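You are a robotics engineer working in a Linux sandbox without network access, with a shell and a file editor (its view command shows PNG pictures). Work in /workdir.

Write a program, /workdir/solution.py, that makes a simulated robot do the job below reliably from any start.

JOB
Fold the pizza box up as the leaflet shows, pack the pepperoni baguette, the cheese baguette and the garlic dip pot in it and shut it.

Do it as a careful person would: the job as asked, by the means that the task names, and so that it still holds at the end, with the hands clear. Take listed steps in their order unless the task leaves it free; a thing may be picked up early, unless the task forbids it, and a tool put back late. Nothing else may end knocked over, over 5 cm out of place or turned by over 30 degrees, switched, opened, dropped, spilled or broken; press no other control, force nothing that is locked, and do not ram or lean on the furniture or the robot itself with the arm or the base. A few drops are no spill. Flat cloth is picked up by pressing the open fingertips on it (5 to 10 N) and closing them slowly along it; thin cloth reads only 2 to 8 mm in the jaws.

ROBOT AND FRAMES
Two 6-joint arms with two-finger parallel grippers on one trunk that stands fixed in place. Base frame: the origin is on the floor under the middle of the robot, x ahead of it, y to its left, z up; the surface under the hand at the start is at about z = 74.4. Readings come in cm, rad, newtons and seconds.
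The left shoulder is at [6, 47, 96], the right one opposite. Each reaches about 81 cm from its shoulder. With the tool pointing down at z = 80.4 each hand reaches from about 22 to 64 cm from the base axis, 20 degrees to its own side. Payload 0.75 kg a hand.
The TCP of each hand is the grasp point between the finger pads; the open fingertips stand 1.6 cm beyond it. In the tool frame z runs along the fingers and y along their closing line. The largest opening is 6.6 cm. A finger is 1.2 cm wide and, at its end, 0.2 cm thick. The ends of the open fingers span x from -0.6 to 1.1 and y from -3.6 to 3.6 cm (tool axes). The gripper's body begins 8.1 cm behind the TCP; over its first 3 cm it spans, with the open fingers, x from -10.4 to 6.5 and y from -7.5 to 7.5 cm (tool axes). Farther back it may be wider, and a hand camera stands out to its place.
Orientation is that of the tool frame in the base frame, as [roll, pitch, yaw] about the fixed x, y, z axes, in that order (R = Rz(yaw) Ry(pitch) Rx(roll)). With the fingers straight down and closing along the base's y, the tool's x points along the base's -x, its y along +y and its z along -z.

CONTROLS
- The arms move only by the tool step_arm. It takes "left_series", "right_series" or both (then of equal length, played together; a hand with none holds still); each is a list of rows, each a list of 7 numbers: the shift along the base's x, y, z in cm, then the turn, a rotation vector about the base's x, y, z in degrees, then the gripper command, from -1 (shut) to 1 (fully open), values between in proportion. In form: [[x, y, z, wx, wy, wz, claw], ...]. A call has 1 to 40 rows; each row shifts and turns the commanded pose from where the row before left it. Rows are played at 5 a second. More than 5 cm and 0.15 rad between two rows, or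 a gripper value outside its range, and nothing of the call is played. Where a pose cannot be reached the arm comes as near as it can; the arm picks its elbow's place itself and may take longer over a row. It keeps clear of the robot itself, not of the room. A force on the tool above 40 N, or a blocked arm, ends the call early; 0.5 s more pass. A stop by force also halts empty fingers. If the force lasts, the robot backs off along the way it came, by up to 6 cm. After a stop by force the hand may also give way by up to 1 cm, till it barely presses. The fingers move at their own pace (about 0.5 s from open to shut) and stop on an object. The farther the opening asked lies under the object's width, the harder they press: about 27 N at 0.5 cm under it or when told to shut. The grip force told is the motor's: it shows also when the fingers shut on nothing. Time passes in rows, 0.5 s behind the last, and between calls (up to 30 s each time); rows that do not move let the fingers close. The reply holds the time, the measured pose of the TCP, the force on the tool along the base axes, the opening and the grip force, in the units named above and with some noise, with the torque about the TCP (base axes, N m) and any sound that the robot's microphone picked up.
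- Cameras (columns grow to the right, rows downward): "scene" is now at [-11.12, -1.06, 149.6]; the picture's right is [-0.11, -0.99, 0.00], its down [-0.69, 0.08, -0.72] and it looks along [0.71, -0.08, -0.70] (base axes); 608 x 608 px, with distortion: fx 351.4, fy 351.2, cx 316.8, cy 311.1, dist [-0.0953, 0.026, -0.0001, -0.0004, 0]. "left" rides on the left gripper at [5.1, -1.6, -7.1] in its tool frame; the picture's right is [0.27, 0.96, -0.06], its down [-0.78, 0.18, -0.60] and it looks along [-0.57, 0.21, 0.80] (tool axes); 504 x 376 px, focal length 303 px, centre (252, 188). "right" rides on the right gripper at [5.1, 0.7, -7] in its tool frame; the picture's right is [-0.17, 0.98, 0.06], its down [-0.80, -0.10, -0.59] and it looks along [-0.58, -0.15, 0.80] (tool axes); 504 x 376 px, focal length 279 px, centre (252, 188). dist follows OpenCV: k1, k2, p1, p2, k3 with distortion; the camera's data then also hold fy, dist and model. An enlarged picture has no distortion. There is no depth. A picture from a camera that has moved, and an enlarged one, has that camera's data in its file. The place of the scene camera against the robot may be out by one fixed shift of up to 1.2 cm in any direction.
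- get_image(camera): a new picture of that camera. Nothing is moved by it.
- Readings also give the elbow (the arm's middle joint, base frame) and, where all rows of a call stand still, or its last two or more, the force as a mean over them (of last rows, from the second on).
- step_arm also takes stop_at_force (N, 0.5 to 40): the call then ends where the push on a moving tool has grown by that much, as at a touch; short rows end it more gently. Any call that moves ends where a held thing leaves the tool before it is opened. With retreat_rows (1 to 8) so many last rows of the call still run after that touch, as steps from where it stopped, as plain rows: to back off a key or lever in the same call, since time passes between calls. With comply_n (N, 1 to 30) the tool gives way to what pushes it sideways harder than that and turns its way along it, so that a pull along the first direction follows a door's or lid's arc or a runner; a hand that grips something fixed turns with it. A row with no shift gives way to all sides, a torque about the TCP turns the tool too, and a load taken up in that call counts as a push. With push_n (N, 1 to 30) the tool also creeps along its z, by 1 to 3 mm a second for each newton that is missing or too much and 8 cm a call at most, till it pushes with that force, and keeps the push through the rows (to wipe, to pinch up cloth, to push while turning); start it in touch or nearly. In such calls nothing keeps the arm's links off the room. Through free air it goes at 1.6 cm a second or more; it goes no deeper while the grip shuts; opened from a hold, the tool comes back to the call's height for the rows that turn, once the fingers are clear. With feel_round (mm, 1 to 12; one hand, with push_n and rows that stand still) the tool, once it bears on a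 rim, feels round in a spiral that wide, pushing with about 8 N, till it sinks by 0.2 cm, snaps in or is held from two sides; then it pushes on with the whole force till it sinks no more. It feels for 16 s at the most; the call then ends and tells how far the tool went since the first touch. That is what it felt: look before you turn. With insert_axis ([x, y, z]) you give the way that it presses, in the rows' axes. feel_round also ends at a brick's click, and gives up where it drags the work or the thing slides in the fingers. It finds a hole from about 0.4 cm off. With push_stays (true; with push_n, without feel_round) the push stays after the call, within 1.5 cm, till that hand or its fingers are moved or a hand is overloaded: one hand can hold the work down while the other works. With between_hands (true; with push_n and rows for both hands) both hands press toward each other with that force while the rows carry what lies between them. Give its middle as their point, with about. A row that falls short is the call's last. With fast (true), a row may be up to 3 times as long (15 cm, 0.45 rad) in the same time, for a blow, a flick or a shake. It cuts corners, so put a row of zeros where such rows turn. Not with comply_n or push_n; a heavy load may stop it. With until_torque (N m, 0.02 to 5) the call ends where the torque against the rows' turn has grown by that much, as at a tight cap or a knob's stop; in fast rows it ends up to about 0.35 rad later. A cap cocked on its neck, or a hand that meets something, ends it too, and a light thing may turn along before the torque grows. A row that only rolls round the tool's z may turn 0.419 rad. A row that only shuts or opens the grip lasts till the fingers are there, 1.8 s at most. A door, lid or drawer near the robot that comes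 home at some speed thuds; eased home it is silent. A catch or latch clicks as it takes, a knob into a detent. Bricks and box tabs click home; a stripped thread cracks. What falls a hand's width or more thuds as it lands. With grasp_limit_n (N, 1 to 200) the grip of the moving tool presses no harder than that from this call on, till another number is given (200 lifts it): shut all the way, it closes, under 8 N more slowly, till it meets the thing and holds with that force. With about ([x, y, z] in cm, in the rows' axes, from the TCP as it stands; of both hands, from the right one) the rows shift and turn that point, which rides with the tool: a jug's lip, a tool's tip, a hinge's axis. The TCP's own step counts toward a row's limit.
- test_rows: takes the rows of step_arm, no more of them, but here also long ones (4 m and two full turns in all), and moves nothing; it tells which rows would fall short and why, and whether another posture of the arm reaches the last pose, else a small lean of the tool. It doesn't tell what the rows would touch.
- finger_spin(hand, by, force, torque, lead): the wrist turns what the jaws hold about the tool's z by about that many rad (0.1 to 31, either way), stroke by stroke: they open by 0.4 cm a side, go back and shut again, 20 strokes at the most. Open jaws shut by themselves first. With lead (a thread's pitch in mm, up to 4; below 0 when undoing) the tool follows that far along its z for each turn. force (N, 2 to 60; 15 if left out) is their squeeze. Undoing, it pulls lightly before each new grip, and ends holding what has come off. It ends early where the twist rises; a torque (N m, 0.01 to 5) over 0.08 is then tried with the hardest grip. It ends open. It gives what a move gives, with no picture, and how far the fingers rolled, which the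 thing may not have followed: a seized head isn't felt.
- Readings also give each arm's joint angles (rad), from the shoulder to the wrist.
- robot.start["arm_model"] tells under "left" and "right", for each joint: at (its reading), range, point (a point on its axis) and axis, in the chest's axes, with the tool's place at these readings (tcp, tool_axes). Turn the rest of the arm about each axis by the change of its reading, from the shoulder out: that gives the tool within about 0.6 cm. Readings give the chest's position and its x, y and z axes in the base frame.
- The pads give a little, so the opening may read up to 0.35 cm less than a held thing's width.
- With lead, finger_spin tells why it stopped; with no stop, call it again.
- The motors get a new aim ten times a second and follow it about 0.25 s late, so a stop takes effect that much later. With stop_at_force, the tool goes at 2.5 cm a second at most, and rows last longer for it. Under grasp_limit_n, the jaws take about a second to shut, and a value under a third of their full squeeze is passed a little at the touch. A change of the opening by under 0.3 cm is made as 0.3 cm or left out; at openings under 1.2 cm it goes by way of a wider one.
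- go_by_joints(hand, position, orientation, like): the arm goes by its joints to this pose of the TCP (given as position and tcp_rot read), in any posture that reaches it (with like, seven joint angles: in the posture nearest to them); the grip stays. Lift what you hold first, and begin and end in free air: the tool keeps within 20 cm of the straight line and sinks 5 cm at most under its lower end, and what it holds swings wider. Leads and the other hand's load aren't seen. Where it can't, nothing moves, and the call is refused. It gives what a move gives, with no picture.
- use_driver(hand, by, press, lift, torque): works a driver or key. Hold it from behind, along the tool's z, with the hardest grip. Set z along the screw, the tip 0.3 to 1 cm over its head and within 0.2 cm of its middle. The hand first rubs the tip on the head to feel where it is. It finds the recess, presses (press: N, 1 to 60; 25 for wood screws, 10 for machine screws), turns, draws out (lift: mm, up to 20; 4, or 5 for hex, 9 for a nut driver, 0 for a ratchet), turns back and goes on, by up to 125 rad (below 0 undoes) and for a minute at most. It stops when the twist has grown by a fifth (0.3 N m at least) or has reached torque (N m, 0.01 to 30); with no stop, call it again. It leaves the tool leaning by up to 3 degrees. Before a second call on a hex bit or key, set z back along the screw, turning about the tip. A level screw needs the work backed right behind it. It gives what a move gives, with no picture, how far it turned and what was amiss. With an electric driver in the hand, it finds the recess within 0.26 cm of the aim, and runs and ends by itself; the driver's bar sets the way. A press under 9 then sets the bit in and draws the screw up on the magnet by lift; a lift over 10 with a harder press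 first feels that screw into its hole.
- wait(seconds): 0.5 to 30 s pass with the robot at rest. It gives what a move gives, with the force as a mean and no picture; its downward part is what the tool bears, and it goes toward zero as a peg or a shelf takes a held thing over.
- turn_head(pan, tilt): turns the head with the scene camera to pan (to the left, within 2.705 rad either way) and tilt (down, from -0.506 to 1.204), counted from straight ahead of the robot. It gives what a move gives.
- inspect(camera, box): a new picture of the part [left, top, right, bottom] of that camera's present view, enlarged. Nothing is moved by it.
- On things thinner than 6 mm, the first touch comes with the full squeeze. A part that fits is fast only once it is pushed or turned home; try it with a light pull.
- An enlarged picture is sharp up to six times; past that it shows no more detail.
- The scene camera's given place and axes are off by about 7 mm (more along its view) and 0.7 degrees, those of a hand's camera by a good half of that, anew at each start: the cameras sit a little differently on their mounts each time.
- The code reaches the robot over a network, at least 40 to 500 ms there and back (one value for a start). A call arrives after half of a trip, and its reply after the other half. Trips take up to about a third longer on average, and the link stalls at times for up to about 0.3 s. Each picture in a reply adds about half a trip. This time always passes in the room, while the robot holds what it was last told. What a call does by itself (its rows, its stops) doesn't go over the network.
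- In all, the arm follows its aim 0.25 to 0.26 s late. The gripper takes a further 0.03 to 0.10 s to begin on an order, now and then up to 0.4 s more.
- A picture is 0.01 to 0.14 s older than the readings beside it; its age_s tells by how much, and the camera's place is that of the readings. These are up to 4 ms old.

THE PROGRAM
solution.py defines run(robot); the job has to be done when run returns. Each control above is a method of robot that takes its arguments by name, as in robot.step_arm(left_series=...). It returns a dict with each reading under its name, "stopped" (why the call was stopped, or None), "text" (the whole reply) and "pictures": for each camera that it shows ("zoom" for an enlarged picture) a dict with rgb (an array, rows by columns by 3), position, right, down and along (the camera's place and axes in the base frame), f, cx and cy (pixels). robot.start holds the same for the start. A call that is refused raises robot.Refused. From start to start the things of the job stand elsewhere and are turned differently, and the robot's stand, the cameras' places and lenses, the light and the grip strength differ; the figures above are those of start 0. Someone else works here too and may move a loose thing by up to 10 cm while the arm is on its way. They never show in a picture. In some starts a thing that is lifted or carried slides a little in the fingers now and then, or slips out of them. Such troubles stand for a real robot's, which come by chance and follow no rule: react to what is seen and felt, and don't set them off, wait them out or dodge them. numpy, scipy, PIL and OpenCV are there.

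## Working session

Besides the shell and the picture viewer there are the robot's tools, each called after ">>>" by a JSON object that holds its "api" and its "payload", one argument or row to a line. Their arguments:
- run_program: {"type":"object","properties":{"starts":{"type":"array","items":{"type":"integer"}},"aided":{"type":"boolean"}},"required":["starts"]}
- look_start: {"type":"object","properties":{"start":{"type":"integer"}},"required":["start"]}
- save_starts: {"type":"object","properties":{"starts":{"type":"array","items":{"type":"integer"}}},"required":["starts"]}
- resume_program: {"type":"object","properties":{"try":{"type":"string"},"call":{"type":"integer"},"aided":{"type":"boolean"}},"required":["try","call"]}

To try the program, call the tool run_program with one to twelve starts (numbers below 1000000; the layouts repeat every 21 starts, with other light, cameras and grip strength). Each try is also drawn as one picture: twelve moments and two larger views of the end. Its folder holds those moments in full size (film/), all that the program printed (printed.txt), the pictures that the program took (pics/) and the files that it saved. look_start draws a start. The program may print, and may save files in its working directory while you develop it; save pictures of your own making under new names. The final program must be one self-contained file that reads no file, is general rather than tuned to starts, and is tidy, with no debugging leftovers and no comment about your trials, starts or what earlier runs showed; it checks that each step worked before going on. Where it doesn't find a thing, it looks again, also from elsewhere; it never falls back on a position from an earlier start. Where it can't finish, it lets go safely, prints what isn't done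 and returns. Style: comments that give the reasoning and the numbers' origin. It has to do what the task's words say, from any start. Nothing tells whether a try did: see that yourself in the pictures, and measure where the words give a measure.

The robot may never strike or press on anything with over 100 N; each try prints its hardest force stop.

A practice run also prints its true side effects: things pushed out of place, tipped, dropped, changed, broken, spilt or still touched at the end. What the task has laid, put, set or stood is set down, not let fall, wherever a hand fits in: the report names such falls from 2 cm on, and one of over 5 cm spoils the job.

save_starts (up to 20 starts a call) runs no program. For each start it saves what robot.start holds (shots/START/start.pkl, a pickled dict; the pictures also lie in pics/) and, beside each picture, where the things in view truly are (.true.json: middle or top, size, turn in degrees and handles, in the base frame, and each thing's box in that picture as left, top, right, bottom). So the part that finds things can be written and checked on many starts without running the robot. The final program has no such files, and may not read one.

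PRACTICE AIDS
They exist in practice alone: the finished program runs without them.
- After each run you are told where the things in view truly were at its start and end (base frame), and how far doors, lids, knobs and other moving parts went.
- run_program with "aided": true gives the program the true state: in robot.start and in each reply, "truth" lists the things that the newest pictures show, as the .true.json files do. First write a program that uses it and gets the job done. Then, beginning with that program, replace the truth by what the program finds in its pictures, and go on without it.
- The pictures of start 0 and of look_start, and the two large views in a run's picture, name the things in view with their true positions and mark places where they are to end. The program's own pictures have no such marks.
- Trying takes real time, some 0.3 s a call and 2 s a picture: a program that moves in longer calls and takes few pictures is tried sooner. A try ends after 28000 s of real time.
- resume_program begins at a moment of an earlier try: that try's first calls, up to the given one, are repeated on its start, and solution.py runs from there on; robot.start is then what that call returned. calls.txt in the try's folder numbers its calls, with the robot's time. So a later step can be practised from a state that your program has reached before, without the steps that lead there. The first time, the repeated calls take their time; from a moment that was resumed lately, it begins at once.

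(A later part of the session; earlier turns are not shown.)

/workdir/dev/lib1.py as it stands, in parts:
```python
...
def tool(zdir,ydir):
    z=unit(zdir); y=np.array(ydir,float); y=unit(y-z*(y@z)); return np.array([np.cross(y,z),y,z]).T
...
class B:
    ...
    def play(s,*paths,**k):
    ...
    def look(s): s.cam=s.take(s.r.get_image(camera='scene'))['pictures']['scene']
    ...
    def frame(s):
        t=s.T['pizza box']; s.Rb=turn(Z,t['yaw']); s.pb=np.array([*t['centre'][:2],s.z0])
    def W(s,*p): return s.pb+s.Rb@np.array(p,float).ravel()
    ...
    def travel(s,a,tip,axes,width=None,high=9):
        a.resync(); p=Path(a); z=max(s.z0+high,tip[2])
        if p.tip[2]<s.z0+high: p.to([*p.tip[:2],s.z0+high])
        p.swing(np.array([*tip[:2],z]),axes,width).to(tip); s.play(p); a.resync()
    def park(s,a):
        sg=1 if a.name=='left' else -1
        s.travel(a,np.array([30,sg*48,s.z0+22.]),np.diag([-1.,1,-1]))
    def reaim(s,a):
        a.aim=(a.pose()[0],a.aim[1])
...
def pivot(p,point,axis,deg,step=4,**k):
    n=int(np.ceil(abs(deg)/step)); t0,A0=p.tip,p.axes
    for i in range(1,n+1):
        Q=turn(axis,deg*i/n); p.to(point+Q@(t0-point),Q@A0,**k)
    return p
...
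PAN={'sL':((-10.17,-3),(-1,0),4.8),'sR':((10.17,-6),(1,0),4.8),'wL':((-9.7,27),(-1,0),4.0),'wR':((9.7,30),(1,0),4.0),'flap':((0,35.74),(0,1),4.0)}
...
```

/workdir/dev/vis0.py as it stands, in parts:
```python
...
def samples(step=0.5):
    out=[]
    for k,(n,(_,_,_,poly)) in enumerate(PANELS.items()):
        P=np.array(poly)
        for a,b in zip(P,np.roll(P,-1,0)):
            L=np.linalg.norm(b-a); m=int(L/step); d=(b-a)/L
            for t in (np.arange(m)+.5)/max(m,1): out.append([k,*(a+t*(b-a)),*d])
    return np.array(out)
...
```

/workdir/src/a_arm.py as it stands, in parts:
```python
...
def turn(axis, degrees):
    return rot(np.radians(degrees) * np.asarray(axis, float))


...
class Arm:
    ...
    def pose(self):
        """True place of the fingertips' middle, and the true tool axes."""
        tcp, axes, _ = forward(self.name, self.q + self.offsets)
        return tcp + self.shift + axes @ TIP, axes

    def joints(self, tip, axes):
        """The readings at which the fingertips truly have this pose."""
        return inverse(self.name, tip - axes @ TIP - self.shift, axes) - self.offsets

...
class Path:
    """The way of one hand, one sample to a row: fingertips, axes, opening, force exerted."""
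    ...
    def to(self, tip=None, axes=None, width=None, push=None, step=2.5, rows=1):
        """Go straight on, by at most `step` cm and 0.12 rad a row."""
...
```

```bash
cd /workdir && ls -la . dev src && cat src/a_arm.py
```

```text
.:
total 56
drwxr-xr-x  8 agent agent  4096 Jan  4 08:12 .
drwxr-xr-x 22 root  root   4096 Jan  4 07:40 ..
drwxr-xr-x  2 agent agent  4096 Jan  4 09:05 dev
-rw-r--r--  1 agent agent   705 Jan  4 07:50 mont.py
drwxr-xr-x  2 agent agent  4096 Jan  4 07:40 pics
drwxr-xr-x 28 agent agent  4096 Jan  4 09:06 runs
drwxr-xr-x 22 agent agent  4096 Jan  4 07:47 shots
-rw-r--r--  1 agent agent 15746 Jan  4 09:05 solution.py
drwxr-xr-x  2 agent agent  4096 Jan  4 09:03 src
drwxr-xr-x  3 agent agent  4096 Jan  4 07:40 start0

dev:
total 116
drwxr-xr-x 2 agent agent 4096 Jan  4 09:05 .
drwxr-xr-x 8 agent agent 4096 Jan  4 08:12 ..
-rw-r--r-- 1 agent agent 1357 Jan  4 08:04 cal.pkl
-rw-r--r-- 1 agent agent 1775 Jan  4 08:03 cal0.py
-rw-r--r-- 1 agent agent 2747 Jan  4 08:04 cal3.py
-rw-r--r-- 1 agent agent 1263 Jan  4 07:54 e1.py
-rw-r--r-- 1 agent agent 1481 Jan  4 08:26 e10.py
-rw-r--r-- 1 agent agent 1709 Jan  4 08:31 e11.py
-rw-r--r-- 1 agent agent 2116 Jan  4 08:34 e12.py
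-rw-r--r-- 1 agent agent 1316 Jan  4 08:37 e13.py
-rw-r--r-- 1 agent agent 1177 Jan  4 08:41 e14.py
-rw-r--r-- 1 agent agent  162 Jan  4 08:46 e15.py
-rw-r--r-- 1 agent agent 1017 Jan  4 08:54 e16.py
-rw-r--r-- 1 agent agent 1376 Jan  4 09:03 e17.py
-rw-r--r-- 1 agent agent  261 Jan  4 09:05 e18.py
-rw-r--r-- 1 agent agent  966 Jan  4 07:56 e2.py
-rw-r--r-- 1 agent agent 1477 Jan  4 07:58 e3.py
-rw-r--r-- 1 agent agent  897 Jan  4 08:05 e4.py
-rw-r--r-- 1 agent agent 1221 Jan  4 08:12 e5.py
-rw-r--r-- 1 agent agent  884 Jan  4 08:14 e6.py
-rw-r--r-- 1 agent agent 1041 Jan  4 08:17 e7.py
-rw-r--r-- 1 agent agent 1218 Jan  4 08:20 e8.py
-rw-r--r-- 1 agent agent 1288 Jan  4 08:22 e9.py
-rw-r--r-- 1 agent agent 1196 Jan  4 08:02 kin.py
-rw-r--r-- 1 agent agent 3134 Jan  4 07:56 lib0.py
-rw-r--r-- 1 agent agent 7150 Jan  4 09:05 lib1.py
-rw-r--r-- 1 agent agent 4667 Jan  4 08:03 vis0.py

src:
total 20
drwxr-xr-x 2 agent agent 4096 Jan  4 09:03 .
drwxr-xr-x 8 agent agent 4096 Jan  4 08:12 ..
-rw-r--r-- 1 agent agent 8335 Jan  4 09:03 a_arm.py
import copy

import cv2
import numpy as np
from scipy.optimize import least_squares
from scipy.spatial.transform import Rotation

HANDS = ("left", "right")
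X, Y, Z = np.eye(3)


class Failed(Exception):
    """A step of the job could not be done."""


def rot(vector):
    """Matrix of a rotation vector (rad)."""
    return cv2.Rodrigues(np.asarray(vector, float))[0]


def turn(axis, degrees):
    return rot(np.radians(degrees) * np.asarray(axis, float))


def rotvec(matrix):
    return Rotation.from_matrix(matrix).as_rotvec()


def unit(vector):
    return np.asarray(vector, float) / np.linalg.norm(vector)


# ------------------------------------------------------------------ the arms

# Lengths (cm) and the upper arm's crank (rad), from robot.start["arm_model"].
SHOULDER = {"left": np.array([6.0, 47.0, 96.0]), "right": np.array([6.0, -47.0, 96.0])}
UPPER_ARM, CRANK, FOREARM, HAND = 30.585, 0.196, 30.0, 19.97
LOWER_LIMIT = np.array([-3.05, -1.81, 0.03, -3.05, -1.83, -3.05])
UPPER_LIMIT = np.array([3.05, 1.22, 3.10, 3.05, 2.19, 3.05])
# All poses below are those of the point midway between the fingertips. This is
# its place in the tool frame, as the hand cameras see the fingers' ends.
TIP = np.array([0.2, 0.0, 1.52])
OPEN = 6.6
# The soft joints, fitted to the lag between command and reading: stiffness
# (N m/rad) and friction (N m) with the angle growing and falling.
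STIFFNESS = np.array([65.0, 255.0, 280.0, 50.0, 110.0, 20.0])
FRICTION_UP = np.array([0.25, 1.5, 1.35, 0.1, 0.32, 0.03])
FRICTION_DOWN = -np.array([0.25, 3.1, 1.6, 0.1, 0.32, 0.03])


def forward(hand, q):
    """TCP, tool axes and Jacobian (per metre) at the joint angles q."""
    waist = rot(q[0] * Z)
    elbow = SHOULDER[hand] + waist @ rot((q[1] + CRANK) * Y)[:, 2] * UPPER_ARM
    fore = waist @ rot((q[1] + q[2]) * Y)
    wrist = elbow + fore[:, 2] * FOREARM
    rolled = fore @ rot(q[3] * Z)
    axes = rolled @ rot(q[4] * Y) @ rot(q[5] * Z)
    tcp = wrist + axes[:, 2] * HAND
    joint_axes = np.array([Z, waist[:, 1], waist[:, 1], fore[:, 2], rolled[:, 1], axes[:, 2]])
    levers = tcp - np.array([SHOULDER[hand], SHOULDER[hand], elbow, wrist, wrist, wrist])
    return tcp, axes, np.vstack([np.cross(joint_axes, levers / 100).T, joint_axes.T])


def inverse(hand, tcp, axes):
    """Joint angles with the elbow up; beyond its reach the arm comes out straight."""
    wrist = tcp - axes[:, 2] * HAND - SHOULDER[hand]
    cosine = (wrist @ wrist - UPPER_ARM ** 2 - FOREARM ** 2) / (2 * UPPER_ARM * FOREARM)
    bend = np.arccos(np.clip(cosine, -1, 1))
    waist = np.arctan2(wrist[1], wrist[0])
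    upper = np.arctan2(np.hypot(*wrist[:2]), wrist[2]) - np.arctan2(
        FOREARM * np.sin(bend), UPPER_ARM + FOREARM * np.cos(bend))
    m = (rot(waist * Z) @ rot((upper + bend) * Y)).T @ axes
    return np.array([waist, upper - CRANK, bend + CRANK, np.arctan2(m[1, 2], m[0, 2]),
                     np.arccos(np.clip(m[2, 2], -1, 1)), np.arctan2(m[2, 1], -m[2, 0])])


class Arm:
    """One arm: where its fingertips truly are, and the rows that take them along a path."""

    def __init__(self, name):
        self.name = name
        self.offsets = np.zeros(6)      # true joint angles less the read ones
        self.shift = np.zeros(3)        # true place of the arm less the read one
        self.mount = np.zeros(6)        # shift and turn of the camera on its bracket
        self.width = OPEN               # the opening last asked for
        self.push = np.zeros(3)         # the force last asked for
        self.friction = np.zeros(6)
        self.aim = self.command = None

    def read(self, reply):
        self.tcp = np.array(reply[self.name + "_position"])
        self.axes = Rotation.from_euler("xyz", reply[self.name + "_tcp_rot"]).as_matrix()
        self.q = inverse(self.name, self.tcp, self.axes)
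        self.opening = reply[self.name + "_grip_width"]
        self.force = np.array(reply[self.name + "_contact_force"])
        # The force reading is the torque of the first three motors carried to
        # the wrist, the torque reading that of the last three.
        jacobian = forward(self.name, self.q)[2]
        at_wrist = jacobian[:3, :3].T - np.cross(jacobian[3:, :3].T, self.axes[:, 2] * HAND / 100)
        self.torque = -np.r_[at_wrist @ self.force, jacobian[3:, 3:].T @ reply[self.name + "_ft_torque"]]

    def pose(self):
        """True place of the fingertips' middle, and the true tool axes."""
        tcp, axes, _ = forward(self.name, self.q + self.offsets)
        return tcp + self.shift + axes @ TIP, axes

    def joints(self, tip, axes):
        """The readings at which the fingertips truly have this pose."""
        return inverse(self.name, tip - axes @ TIP - self.shift, axes) - self.offsets

    def command_for(self, q, torque):
        """The pose to command so that the joints rest at q while they exert this torque."""
        upper, fore = np.sin(q[1] + CRANK), np.sin(q[1] + q[2])
        sag = np.array([0, 0.009 * upper + 0.012 * fore, 0.008 * fore, 0, 0, 0])
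        return forward(self.name, q + torque / STIFFNESS - sag)[:2]

    def resync(self):
        """Plan on from the measured state, so that errors do not add up."""
        self.aim = self.pose()
        torque = self.torque.copy()
        # The waist has next to no friction: what it reads unloaded is noise (0.3 N m).
        torque[0] *= abs(torque[0]) > 1.0
        self.command = self.command_for(self.q, torque)
        self.friction = np.clip(torque, FRICTION_DOWN, FRICTION_UP)
        self.push = np.zeros(3)

    def rows(self, samples):
        """Rows for step_arm. Each joint is led by its friction and by the force asked for."""
        rows, before = [], self.joints(*self.aim)
        for tip, axes, width, push in samples:
            q = self.joints(tip, axes)
            # A joint that has to move 2 mrad (1 mm at the hand) gets the whole lead.
            swing = (q - before) / 0.002 * (FRICTION_UP - FRICTION_DOWN)
            self.friction = np.clip(self.friction + swing, FRICTION_DOWN, FRICTION_UP)
            command = self.command_for(q, self.friction + forward(self.name, q)[2][:3].T @ push)
            rows.append(np.r_[command[0] - self.command[0],
                              np.degrees(rotvec(command[1] @ self.command[1].T)),
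                              np.clip(2 * width / OPEN - 1, -1, 1)].tolist())
            self.aim, self.command, self.width, self.push, before = (tip, axes), command, width, push, q
        return rows


class Path:
    """The way of one hand, one sample to a row: fingertips, axes, opening, force exerted."""

    def __init__(self, arm):
        self.arm = arm
        self.tip, self.axes = arm.aim
        self.width, self.push = arm.width, arm.push
        self.samples = []

    def to(self, tip=None, axes=None, width=None, push=None, step=2.5, rows=1):
        """Go straight on, by at most `step` cm and 0.12 rad a row."""
        tip = self.tip if tip is None else np.asarray(tip, float)
        axes = self.axes if axes is None else axes
        width = self.width if width is None else width
        push = self.push if push is None else np.asarray(push, float)
        spin = rotvec(axes @ self.axes.T)
        count = int(np.ceil(max(rows, np.linalg.norm(tip - self.tip) / step, np.linalg.norm(spin) / 0.12)))
        for t in np.arange(1, count + 1) / count:
            self.samples.append((self.tip + t * (tip - self.tip), rot(t * spin) @ self.axes,
                                 self.width + t * (width - self.width), self.push + t * (push - self.push)))
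        self.tip, self.axes, self.width, self.push = tip, axes, width, push
        return self

    def swing(self, tip, axes, width=None):
        """Go straight on in free air, rolling the wrist the way that stays within its range."""
        first, last = self.arm.joints(self.tip, self.axes), self.arm.joints(tip, axes)
        roll = last[5] - first[5]
        start, start_axes = self.tip, self.axes
        lean = rotvec(axes @ rot(-roll * Z) @ start_axes.T)
        count = int(np.ceil(max(1, np.linalg.norm(tip - start) / 3, (abs(roll) + np.linalg.norm(lean)) / 0.118)))
        for t in np.arange(1, count + 1) / count:
            self.to(start + t * (tip - start), rot(t * lean) @ start_axes @ rot(t * roll * Z), width, step=3.1)
        return self
```

```bash
cd /workdir && cat dev/lib1.py && cat dev/e17.py
```

```text
import pickle,sys
sys.path.insert(0,'/workdir/dev')
np.set_printoptions(precision=2,suppress=True,linewidth=200)
def tool(zdir,ydir):
    z=unit(zdir); y=np.array(ydir,float); y=unit(y-z*(y@z)); return np.array([np.cross(y,z),y,z]).T
SHORT={'left side':'sL','right side':'sR','left front ear':'feL','right front ear':'feR','left back ear':'beL','right back ear':'beR','front wall':'fw','wall top':'top','inner wall':'in','back wall':'bw','lid':'lid','left lid wing':'wL','right lid wing':'wR','lid flap':'flap'}
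class B:
    def __init__(s,robot,start,z0):
        s.r=robot; s.a={h:Arm(h) for h in HANDS}; C=pickle.load(open('/workdir/dev/cal.pkl','rb')); s.log=[]; s.T={}; s.z0=z0; s.cam=None
        for h,a in s.a.items(): x=C[start,h]; a.offsets=x[15:21]+x[:6]*[0,0,0,0,0,1]; a.shift=x[12:15]
        s.take(robot.start); s.L,s.R=s.a['left'],s.a['right']
        for a in s.a.values(): a.resync(); a.width=a.opening
    def take(s,r):
        if 'left_position' in r:
            for a in s.a.values(): a.read(r)
            s.time=r['time']
        s.fresh=[]
        for t in r.get('truth') or []: n=t['name'].replace('pizza box ',''); n=SHORT.get(n,n); s.T[n]=t; s.fresh.append(n)
        for k in r:
            if 'reach' in k or 'sound' in k or 'heard' in k or 'short' in k: print('  !',k,r[k])
        return r
    def play(s,*paths,**k):
        n=max(len(p.samples) for p in paths)
        for p in paths: p.samples+=[p.samples[-1]]*(n-len(p.samples))
        for i in range(0,n,40):
            r=s.take(s.r.step_arm(**{p.arm.name+'_series':p.arm.rows(p.samples[i:i+40]) for p in paths},**k))
            bad=r['stopped'] or next((k for k in r if 'out of reach' in k),None)
            for p in paths:
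                a=p.arm; s.log.append((a.name,inverse(a.name,*a.command),a.q,a.torque,bool(bad),{k:v for k,v in r.items() if k.startswith(a.name)}))
            pickle.dump(s.log,open('jl.pkl','wb')); s.last=r
            if bad:
                print('STOP',bad[:150])
                for p in paths: p.arm.resync()
                break
    def look(s): s.cam=s.take(s.r.get_image(camera='scene'))['pictures']['scene']
    def hand(s,a): s.take(s.r.get_image(camera=a.name))
    def frame(s):
        t=s.T['pizza box']; s.Rb=turn(Z,t['yaw']); s.pb=np.array([*t['centre'][:2],s.z0])
    def W(s,*p): return s.pb+s.Rb@np.array(p,float).ravel()
    def loc(s,p): return s.Rb.T@(p-s.pb)
    def ang(s,*names):
        T=s.T; t=T['pizza box']
        return f"box {t['centre']} {t['yaw']:.0f} t{t['tilt']} "+' '.join(f"{n}={T[n]['now']:.1f}{'' if n in s.fresh else '?'}" for n in (names or SHORT.values()) if n in T)
    def rep(s,a,tag,*names):
        p,R=a.pose(); print(tag,s.loc(p),'e',s.Rb.T@(p-a.aim[0]),'F',(s.Rb.T@a.force).round(0),'w',a.opening,s.ang(*names))
    def zoom(s,P,half=30):
        c=s.cam or s.r.start['pictures']['scene']
        q=np.array([c['right'],c['down'],c['along']])@(np.array(P)-c['position']); x=q[:2]/q[2]; r2=x@x
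        x=x*(1-0.095*r2+0.026*r2*r2); u,v=c['f']*x+[c['cx'],c['cy']]
        u=np.clip(u,half,608-half);v=np.clip(v,half,608-half)
        s.take(s.r.inspect(camera='scene',box=[int(u-half),int(v-half),int(u+half),int(v+half)]))
    def travel(s,a,tip,axes,width=None,high=9):
        a.resync(); p=Path(a); z=max(s.z0+high,tip[2])
        if p.tip[2]<s.z0+high: p.to([*p.tip[:2],s.z0+high])
        p.swing(np.array([*tip[:2],z]),axes,width).to(tip); s.play(p); a.resync()
    def park(s,a):
        sg=1 if a.name=='left' else -1
        s.travel(a,np.array([30,sg*48,s.z0+22.]),np.diag([-1.,1,-1]))
    def reaim(s,a):
        a.aim=(a.pose()[0],a.aim[1])
    def press(s,a,tip,f):
        s.play(Path(a).to(tip+.1*Z,step=.5).to(push=-6*Z,rows=2)); s.reaim(a); s.play(Path(a).to(push=-f*Z,rows=2))
    def lift(s,a,h=2,width=None):
        s.reaim(a); s.play(Path(a).to(rows=1).to(push=0*Z,rows=2,width=width).to(a.aim[0]+h*Z,step=1.5))
def pivot(p,point,axis,deg,step=4,**k):
    n=int(np.ceil(abs(deg)/step)); t0,A0=p.tip,p.axes
    for i in range(1,n+1):
        Q=turn(axis,deg*i/n); p.to(point+Q@(t0-point),Q@A0,**k)
    return p
def raise_ear(b,R,s,g=8,top=36):
    n='R' if s>0 else 'L'; b.frame(); ex,ey=b.Rb[:,0],b.Rb[:,1]
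    def tq(): return b.last['right_ft_torque']@ex
    def rep(t):
        p,A=R.pose(); T=b.T['fe'+n]; q=turn(X,T['now'])@b.Rb.T@(p-A[:,1]*R.opening/2-T['pivot'])
        print(t,'in',b.loc(p+A[:,1]*R.opening/2)[1:],'out',q[1:],'F',(b.Rb.T@R.force).round(0),'%.2f'%tq(),R.opening,b.last['right_gripper_force'],b.T['fe'+n]['now'])
    A=b.Rb@turn(X,6)@tool(-Z,Y); at=lambda y,z:b.W(s*12.2,y,z)+A[:,1]*3.3
    b.travel(R,at(-17,2),A,high=7,width=6.6)
    b.play(Path(R).to(at(-17,.1),step=.5).to(push=-4*Z,rows=2)); b.reaim(R); z=b.loc(R.aim[0]-A[:,1]*3.3)[2]
    b.play(Path(R).to(at(-15.9,z+.05),push=0*Z,step=.4)); rep('slid')
    b.reaim(R); b.play(Path(R).to(push=-14*Z,rows=2)); t0=tq(); rep('pressed')
    for i in range(12):
        b.play(pivot(Path(R),R.aim[0]-R.aim[1][:,1]*3.3,ex,-.7)); rep(i)
        if abs(tq()-t0)>.75: break
    b.play(Path(R).to(width=0).to(rows=3),grasp_limit_n=g); rep('grip')
    P=R.aim[0]+R.aim[1][:,1]*R.opening/2
    for d in (6,10,10,top-26):
        b.play(pivot(Path(R),P,ex,-d,step=3)); rep(d)
        if R.opening<4: break
    b.play(pivot(Path(R),P,ex,12,step=4)); rep('back')
    b.play(Path(R).to(width=6.6,rows=1),grasp_limit_n=200); b.reaim(R)
    b.play(Path(R).to(push=0*Z,rows=2).to(R.aim[0]-R.aim[1][:,2]*3,step=1)); rep('off')
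PAN={'sL':((-10.17,-3),(-1,0),4.8),'sR':((10.17,-6),(1,0),4.8),'wL':((-9.7,27),(-1,0),4.0),'wR':((9.7,30),(1,0),4.0),'flap':((0,35.74),(0,1),4.0)}
def edge_lift(b,R,n,g=16,f=18,top=36,verbose=True):
    b.frame(); c,o,Lw=PAN[n]; c=b.W(*c,0); o=b.Rb@[*o,0]; ax=np.cross(o,Z)
    cand=[tool(-Z,s*o) for s in (1,-1)]; A=min(cand,key=lambda A:abs(R.joints(c,A)[5])); sg=np.sign(A[:,1]@o)
    def tq(): return b.last[R.name+'_ft_torque']@ax
    def rep(t):
        p,A=R.pose(); T=b.T[n]; q=turn(ax,-T['now'])@(p+sg*A[:,1]*R.opening/2-T['pivot']); i=p-sg*A[:,1]*R.opening/2-T['pivot']
        if verbose: print(n,t,'in %.2f %.2f out %.2f %.2f'%(i@o,i[2],q@o,q[2]),'F %.0f %.0f %.0f'%(R.force@o,R.force@ax,R.force[2]),'%.1f'%tq(),R.opening,b.last[R.name+'_gripper_force'],T['now'])
    A=turn(ax,-6)@A; at=lambda d,z:c+d*o+z*Z-sg*A[:,1]*3.3
    b.travel(R,at(Lw+.6,2),A,high=7,width=6.6)
    b.play(Path(R).to(at(Lw+.6,.1),step=.5).to(push=-4*Z,rows=2)); b.reaim(R)
    b.play(Path(R).to(push=-f*Z,rows=2)); t0=None
    for i in range(12):
        b.play(pivot(Path(R),R.aim[0]+sg*R.aim[1][:,1]*3.3,ax,.7))
        if t0 is None: t0=tq()
        if abs(tq()-t0)>.6: break
    b.play(Path(R).to(width=0).to(rows=3),grasp_limit_n=g); rep('grip'); b.reaim(R)
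    P=R.aim[0]-sg*R.aim[1][:,1]*R.opening/2
    for d in (8,8,10,top-26):
        w=R.opening
        b.play(pivot(Path(R),P,ax,d,step=2.5,push=-f*Z+2*o)); rep(d)
        if R.opening<Lw-.8: break
    b.play(pivot(Path(R),P,ax,-12,step=4))
    b.play(Path(R).to(width=6.6,rows=1),grasp_limit_n=200); b.reaim(R)
    b.play(Path(R).to(push=0*Z,rows=2).to(R.aim[0]-R.aim[1][:,2]*3,step=1)); print(n,'rest',b.T[n]['now'])
def run(robot):
    b=B(robot,0,74.38); b.frame(); L,R=b.L,b.R; ex,ey=b.Rb.T[:2]
    b.travel(L,b.W(0,9,2),b.Rb@turn(X,-40)@tool(-Z,X),width=5); b.press(L,b.W(0,9,.5),16)
    def pose(a,d): # tool along a panel at angle a, tips d from the crease
        A=b.Rb@turn(X,90-a)@tool(-Z,Y); return b.W(12.6,-10.33,.15)-A[:,2]*d,A
    def rep(t): print(t,'e0 %.1f'%(1000*(b.log[-1][1]-R.q)[0]),(b.Rb.T@R.force).round(0),b.Rb.T@b.last['right_ft_torque'],b.ang('feR','sR'))
    A=pose(45,0)[1]; at=lambda y,z:b.W(12.6,y,z)+A[:,1]*2.5
    b.travel(R,at(-17.5,2),A,width=5)
    b.play(Path(R).to(at(-17.5,.25),step=.5).to(at(-15.2,.25),step=.5).to(at(-14.3,1.2),step=.5))
    b.play(Path(R).to(*pose(60,3),width=1.5,rows=5).to(*pose(75,1.2),rows=4).to(width=0,rows=3)); rep('pinch')
    for d in (10,10,15,15): b.play(pivot(Path(R),b.W(10.17,0,.15),ey,-d)); rep(d)
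    b.play(Path(R).to(width=4,rows=2).to(R.aim[0]-R.aim[1][:,2]*3+5*Z)); rep('free'); b.frame()
    def at(a,r=3.8):
        A=b.Rb@turn(Y,np.interp(a,[30,120],[22,0]))@turn(X,25)@tool(-Z,-X); a=np.radians(a)
        return b.W(10.17+r*np.cos(a),-7,.4+r*np.sin(a))+A[:,1]*3.3,A
    p,A=at(0,6); b.travel(R,p+2*Z,A,width=6.6)
    b.play(Path(R).to(p,step=.5).to(*at(0,4.5),step=.5)); rep('under')
    for a in (10,20,30,45,60,75,90,105,120,135,150,135,120,105,90,75,60):
        b.play(Path(R).to(*at(a),step=.6)); rep(a)
```

View /workdir/start0/pics/000_scene.png

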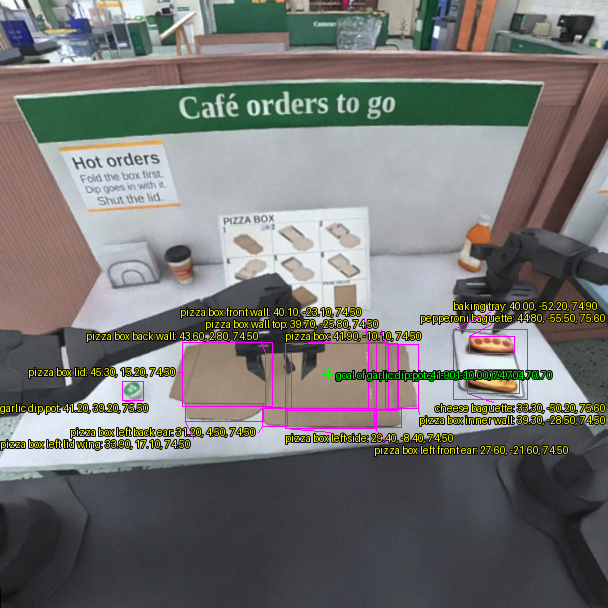

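```bash
cd /workdir && cat dev/e18.py && cat runs/025_start0/printed.txt && cat dev/vis0.py
```

```text
def run(robot):
    b=B(robot,0,74.38); b.frame(); L,R=b.L,b.R
    b.park(L); b.park(R); b.look()
    edge_lift(b,R,'sL',16); edge_lift(b,R,'sR',20); b.park(R)
    edge_lift(b,L,'wL',14); edge_lift(b,L,'wR',18); edge_lift(b,L,'flap',24)
    b.park(L); b.look()
sL grip in -1.13 0.10 out 4.60 -0.16 F 3 -11 25 -0.7 5.74 15.7 0.1
sL 8 in -1.09 0.15 out 4.64 -0.08 F 6 -11 25 -1.1 5.71 16.0 9.3
sL 8 in -0.74 0.16 out 0.76 0.52 F -3 1 16 -0.1 1.54 0.8 0.0
sL rest 0.0
sR grip in 0.18 0.21 out 4.72 -0.01 F 10 -7 16 -0.6 4.54 18.3 0.8
sR 8 in 0.17 0.22 out 4.73 -0.01 F 6 -7 18 -0.8 4.54 18.4 8.1
sR 8 in 0.31 0.17 out 1.75 0.50 F -2 -0 12 -0.1 1.47 0.1 0.0
sR rest 0.1
wL grip in -2.24 0.17 out 4.12 -0.10 F 5 2 25 -0.7 6.37 13.3 0.2
wL 8 in -2.21 0.19 out 2.34 0.61 F 0 2 18 -0.5 4.56 2.4 0.2
wL 8 in -1.59 0.23 out -1.57 0.24 F 3 4 11 -0.4 0.02 1.0 0.2
wL rest 0.2
  ! left hand out of reach, approached as far as the arm can row 2 (row 2: joint 2 at its end (1 is at the shoulder); short by 0.6 cm and 0.0 rad)
STOP left hand out of reach, approached as far as the arm can
wR grip in -0.98 0.27 out -0.98 0.27 F 2 1 0 -0.1 0.0 10.7 0.0
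wR 8 in -0.94 0.22 out -0.94 0.22 F 9 4 15 -0.4 0.0 10.8 0.0
wR rest 0.1
flap grip in -1.58 0.18 out 3.83 -0.05 F 3 -9 25 -0.9 5.42 22.4 0.6
flap 8 in -0.60 0.21 out 3.86 -0.00 F 5 -13 24 -0.8 4.42 14.8 10.1
flap 8 in 0.16 0.30 out 3.89 0.13 F 6 -13 24 -0.8 3.65 23.8 15.8
flap 10 in 0.30 0.31 out 0.30 0.31 F 3 -7 11 -0.3 0.0 0.1 0.0
flap rest 0.1
import numpy as np, cv2
from scipy.spatial.transform import Rotation as Rot
from scipy.optimize import least_squares
def mirror(p): return [(-x,y) for x,y in reversed(p)]
def sym(p): return p+mirror(p)
PANELS={
 'base':(None,None,None,sym([(10.17,-10.66),(10.17,10.65)])),
 'front':('base',(0,-10.66),(-1,0),sym([(10.25,-15.46),(10.25,-10.66)])),
 'top':('front',(0,-15.46),(-1,0),sym([(9.9,-16.15),(9.9,-15.46)])),
 'inner':('top',(0,-16.15),(-1,0),sym([(3.75,-20.65),(4.0,-20.95),(7.15,-20.95),(7.4,-20.65),(9.6,-20.65),(9.9,-16.15)])),
 'back':('base',(0,10.65),(1,0),sym([(10.25,10.65),(10.25,15.44)])),
 'lid':('back',(0,15.44),(1,0),sym([(9.85,15.44),(9.85,35.74)])),
 'flap':('lid',(0,35.74),(1,0),sym([(9.3,35.74),(8.1,39.75)])),
}
for s,n in((1,'R'),(-1,'L')):
    m=(lambda p:p) if s>0 else mirror
    PANELS['side'+n]=('base',(s*10.17,0),(0,-s),m([(10.17,-10.33),(14.97,-10.33),(14.97,10.32),(10.17,10.32)]))
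    PANELS['fear'+n]=('side'+n,(0,-10.33),(-1,0),m([(10.45,-16.2),(13.75,-16.2),(14.8,-14.25),(14.8,-10.33),(10.45,-10.33)]))
    PANELS['bear'+n]=('side'+n,(0,10.32),(1,0),m([(10.45,10.32),(14.8,10.32),(14.8,13.8),(13.75,15.75),(10.45,15.75)]))
    PANELS['wing'+n]=('lid',(s*9.7,0),(0,-s),m([(9.7,15.95),(10.6,16.15),(11.5,16.75),(12.5,18.0),(13.7,20.4),(13.7,33.5),(9.7,35.1)]))
def frames(ang):
    F={'base':(np.eye(3),np.array([0,0,0.15]))}
    for n,(par,pv,ax,_) in PANELS.items():
        if par is None: continue
        R=Rot.from_rotvec(np.radians(ang.get(n,0))*np.array([*ax,0.])).as_matrix(); p=np.array([*pv,0.]); R0,t0=F[par]
        F[n]=(R0@R,t0+R0@(p-R@p))
    return F
def samples(step=0.5):
    out=[]
    for k,(n,(_,_,_,poly)) in enumerate(PANELS.items()):
        P=np.array(poly)
        for a,b in zip(P,np.roll(P,-1,0)):
            L=np.linalg.norm(b-a); m=int(L/step); d=(b-a)/L
            for t in (np.arange(m)+.5)/max(m,1): out.append([k,*(a+t*(b-a)),*d])
    return np.array(out)
S=samples()
def camR(c): return np.array([c['right'],c['down'],c['along']]).T
def proj(c,P,R=None,t=None):
    q=(P-(c['position'] if t is None else t))@(camR(c) if R is None else R); x=q[...,:2]/np.maximum(q[...,2:],0.1)
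    if 'dist' in c:
        r2=(x*x).sum(-1,keepdims=True); x=x*(1+c['dist'][0]*r2+c['dist'][1]*r2*r2)
    return x*[c['f'],c.get('fy',c['f'])]+[c['cx']-.5,c['cy']-.5]
def fit_flat(c,Rb,pb,prior=(1.0,0.08),dbg=None):
    rgb=cv2.GaussianBlur(c['rgb'].astype('f4'),(0,0),0.8); lum=rgb.mean(2)
    ch=(rgb[...,0]-rgb[...,2])/(rgb.sum(2)+20)
    card=np.median(ch[(ch>0.09)&(lum>60)]); cl=np.median(lum[(ch>0.09)&(lum>60)])
    dark=cv2.dilate(cv2.morphologyEx((lum<0.55*cl).astype('u1'),cv2.MORPH_OPEN,np.ones((7,7))),np.ones((5,5)))
    P=np.c_[S[:,1:3],np.zeros(len(S))]; N=np.c_[S[:,4],-S[:,3],np.zeros(len(S))]
    polys=[np.array(v[3],'f4') for v in PANELS.values()]
    free=np.array([all(cv2.pointPolygonTest(p,tuple((a+0.6*n)[:2]),False)<0 for p in polys) for a,n in zip(P,N)])
    P=P[free]@Rb.T+pb; N=N[free]@Rb.T; D=np.cross([0,0,1],N)
    P[:,2]+=0.3*(((c['position']-P)*N).sum(1)<0)
    R0=camR(c); t0=np.array(c['position']); x=np.zeros(6); piv=t0+R0[:,2]*10
    def cam(x): Q=Rot.from_rotvec(x[3:]).as_matrix(); return Q@R0,piv+Q@(t0-piv)+x[:3]
    for rad in (30,20,12,6,4,3):
        u=proj(c,P,*cam(x)); d=proj(c,P+0.05*D,*cam(x))-u; n=np.c_[d[:,1],-d[:,0]]; n/=np.linalg.norm(n,axis=1,keepdims=True)
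        n*=np.sign(((proj(c,P+0.05*N,*cam(x))-u)*n).sum(1))[:,None]
        k=np.arange(-rad-3,rad+3.1,.5); G=(u[:,None]+k[None,:,None]*n[:,None]).astype('f4')
        def get(im,v): return cv2.remap(im.astype('f4'),G[...,0],G[...,1],cv2.INTER_LINEAR,borderValue=v)
        C=get(ch,0)/card; Lm=get(lum,0)/cl; bad=get(dark,1)>0.01
        sc=(C[:,:-12]-C[:,12:])*(~(bad[:,:-12]|bad[:,12:]))
        g=np.clip(Lm[:,7:-5]-Lm[:,5:-7],0,None)+0.3*np.clip(C[:,5:-7]-C[:,7:-5],0,None)
        g=g*(sc>0.35); i=g.argmax(1); ok=g.max(1)>0.04
        off=k[6:-6][i]; tgt=u+off[:,None]*n
        def res(x): return np.r_[((proj(c,P[ok],*cam(x))-tgt[ok])*n[ok]).sum(1),x[:3]/prior[0],x[3:]/prior[1]]
        x=least_squares(res,x,loss='cauchy',f_scale=max(1,rad/5)).x
    r=res(x)[:-6]
    if dbg is not None:
        im=c['rgb'][...,::-1].copy()
        for p in proj(c,P): cv2.circle(im,tuple(np.clip(p,-9,999).round().astype(int)),0,(255,0,0),1)
        for p,o in zip(proj(c,P,*cam(x)),ok): cv2.circle(im,tuple(np.clip(p,-9,999).round().astype(int)),1,(0,255,0) if o else (0,0,255),-1)
        dbg.append(im)
    c["obs"]=((P[ok]-pb)@Rb,tgt[ok],n[ok],S[free][ok])
    return cam(x),ok.sum(),np.median(np.abs(r)),(S[free][ok],r/np.abs(((proj(c,P+0.05*N,*cam(x))-proj(c,P,*cam(x)))*n).sum(1)[ok]/0.05))
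```

```bash
cd /workdir && cat > dev/e19.py <<'EOF'
def quick(b,R,n,g=12,f=16,top=34,rows=5,lead=0.0):
    b.frame(); c,o,Lw=PAN[n]; c=b.W(*c,0); o=b.Rb@[*o,0]; ax=np.cross(o,Z)
    cand=[tool(-Z,s*o) for s in (1,-1)]; A=min(cand,key=lambda A:abs(R.joints(c,A)[5])); sg=np.sign(A[:,1]@o)
    def tq(): return b.last[R.name+'_ft_torque']@ax
    def rep(t):
        p,A=R.pose(); T=b.T[n]; q=turn(ax,-T['now'])@(p+sg*A[:,1]*R.opening/2-T['pivot']); i=p-sg*A[:,1]*R.opening/2-T['pivot']
        print(n,t,'in %.2f %.2f out %.2f %.2f'%(i@o,i[2],q@o,q[2]),'F %.0f %.0f %.0f'%(R.force@o,R.force@ax,R.force[2]),'%.1f'%tq(),R.opening,b.last[R.name+'_gripper_force'],T['now'])
    A=turn(ax,-6)@A; at=lambda d,z:c+d*o+z*Z-sg*A[:,1]*3.3
    b.travel(R,at(Lw+.4,2),A,high=7,width=6.6)
    b.play(Path(R).to(at(Lw+.4,.1),step=.5).to(push=-4*Z,rows=2)); b.reaim(R)
    b.play(Path(R).to(push=-f*Z,rows=2)); t0=None
    for i in range(12):
        b.play(pivot(Path(R),R.aim[0]+sg*R.aim[1][:,1]*3.3,ax,.7))
        if t0 is None: t0=tq()
        if abs(tq()-t0)>.6: break
    b.play(Path(R).to(width=0).to(rows=1),grasp_limit_n=g); rep('grip'); b.reaim(R)
    P=R.aim[0]-sg*R.aim[1][:,1]*R.opening/2
    p=Path(R); t0,A0=p.tip,p.axes
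    for i in range(1,rows+1):
        Q=turn(ax,top*i/rows); p.samples.append((P+Q@(t0-P),Q@A0,0,-f*Z))
    t=b.time; b.play(p,**({'fast':True} if top/rows>8 else {})); rep('up %.1fs'%(b.time-t))
    b.play(pivot(Path(R),P,ax,-12,step=4))
    b.play(Path(R).to(width=6.6,rows=1),grasp_limit_n=200); b.reaim(R)
    b.play(Path(R).to(push=0*Z,rows=2).to(R.aim[0]-R.aim[1][:,2]*3,step=1)); print(n,'rest',b.T[n]['now'])
    return b.T[n]['now']>3
def run(robot):
    b=B(robot,0,74.38); b.frame(); L,R=b.L,b.R
    b.park(L); b.park(R); b.look()
    for a,n in ((R,'sL'),(R,'sR'),(L,'wL'),(L,'flap')):
        for g,rows in ((12,5),(12,2)):
            print('--',g,rows)
            if quick(b,a,n,g=g,rows=rows): break
        if n=='sR': b.park(R)
    b.park(L); b.look()
EOF
cat src/a_arm.py dev/lib1.py dev/e19.py > solution.py
```

```text
(no output)
```

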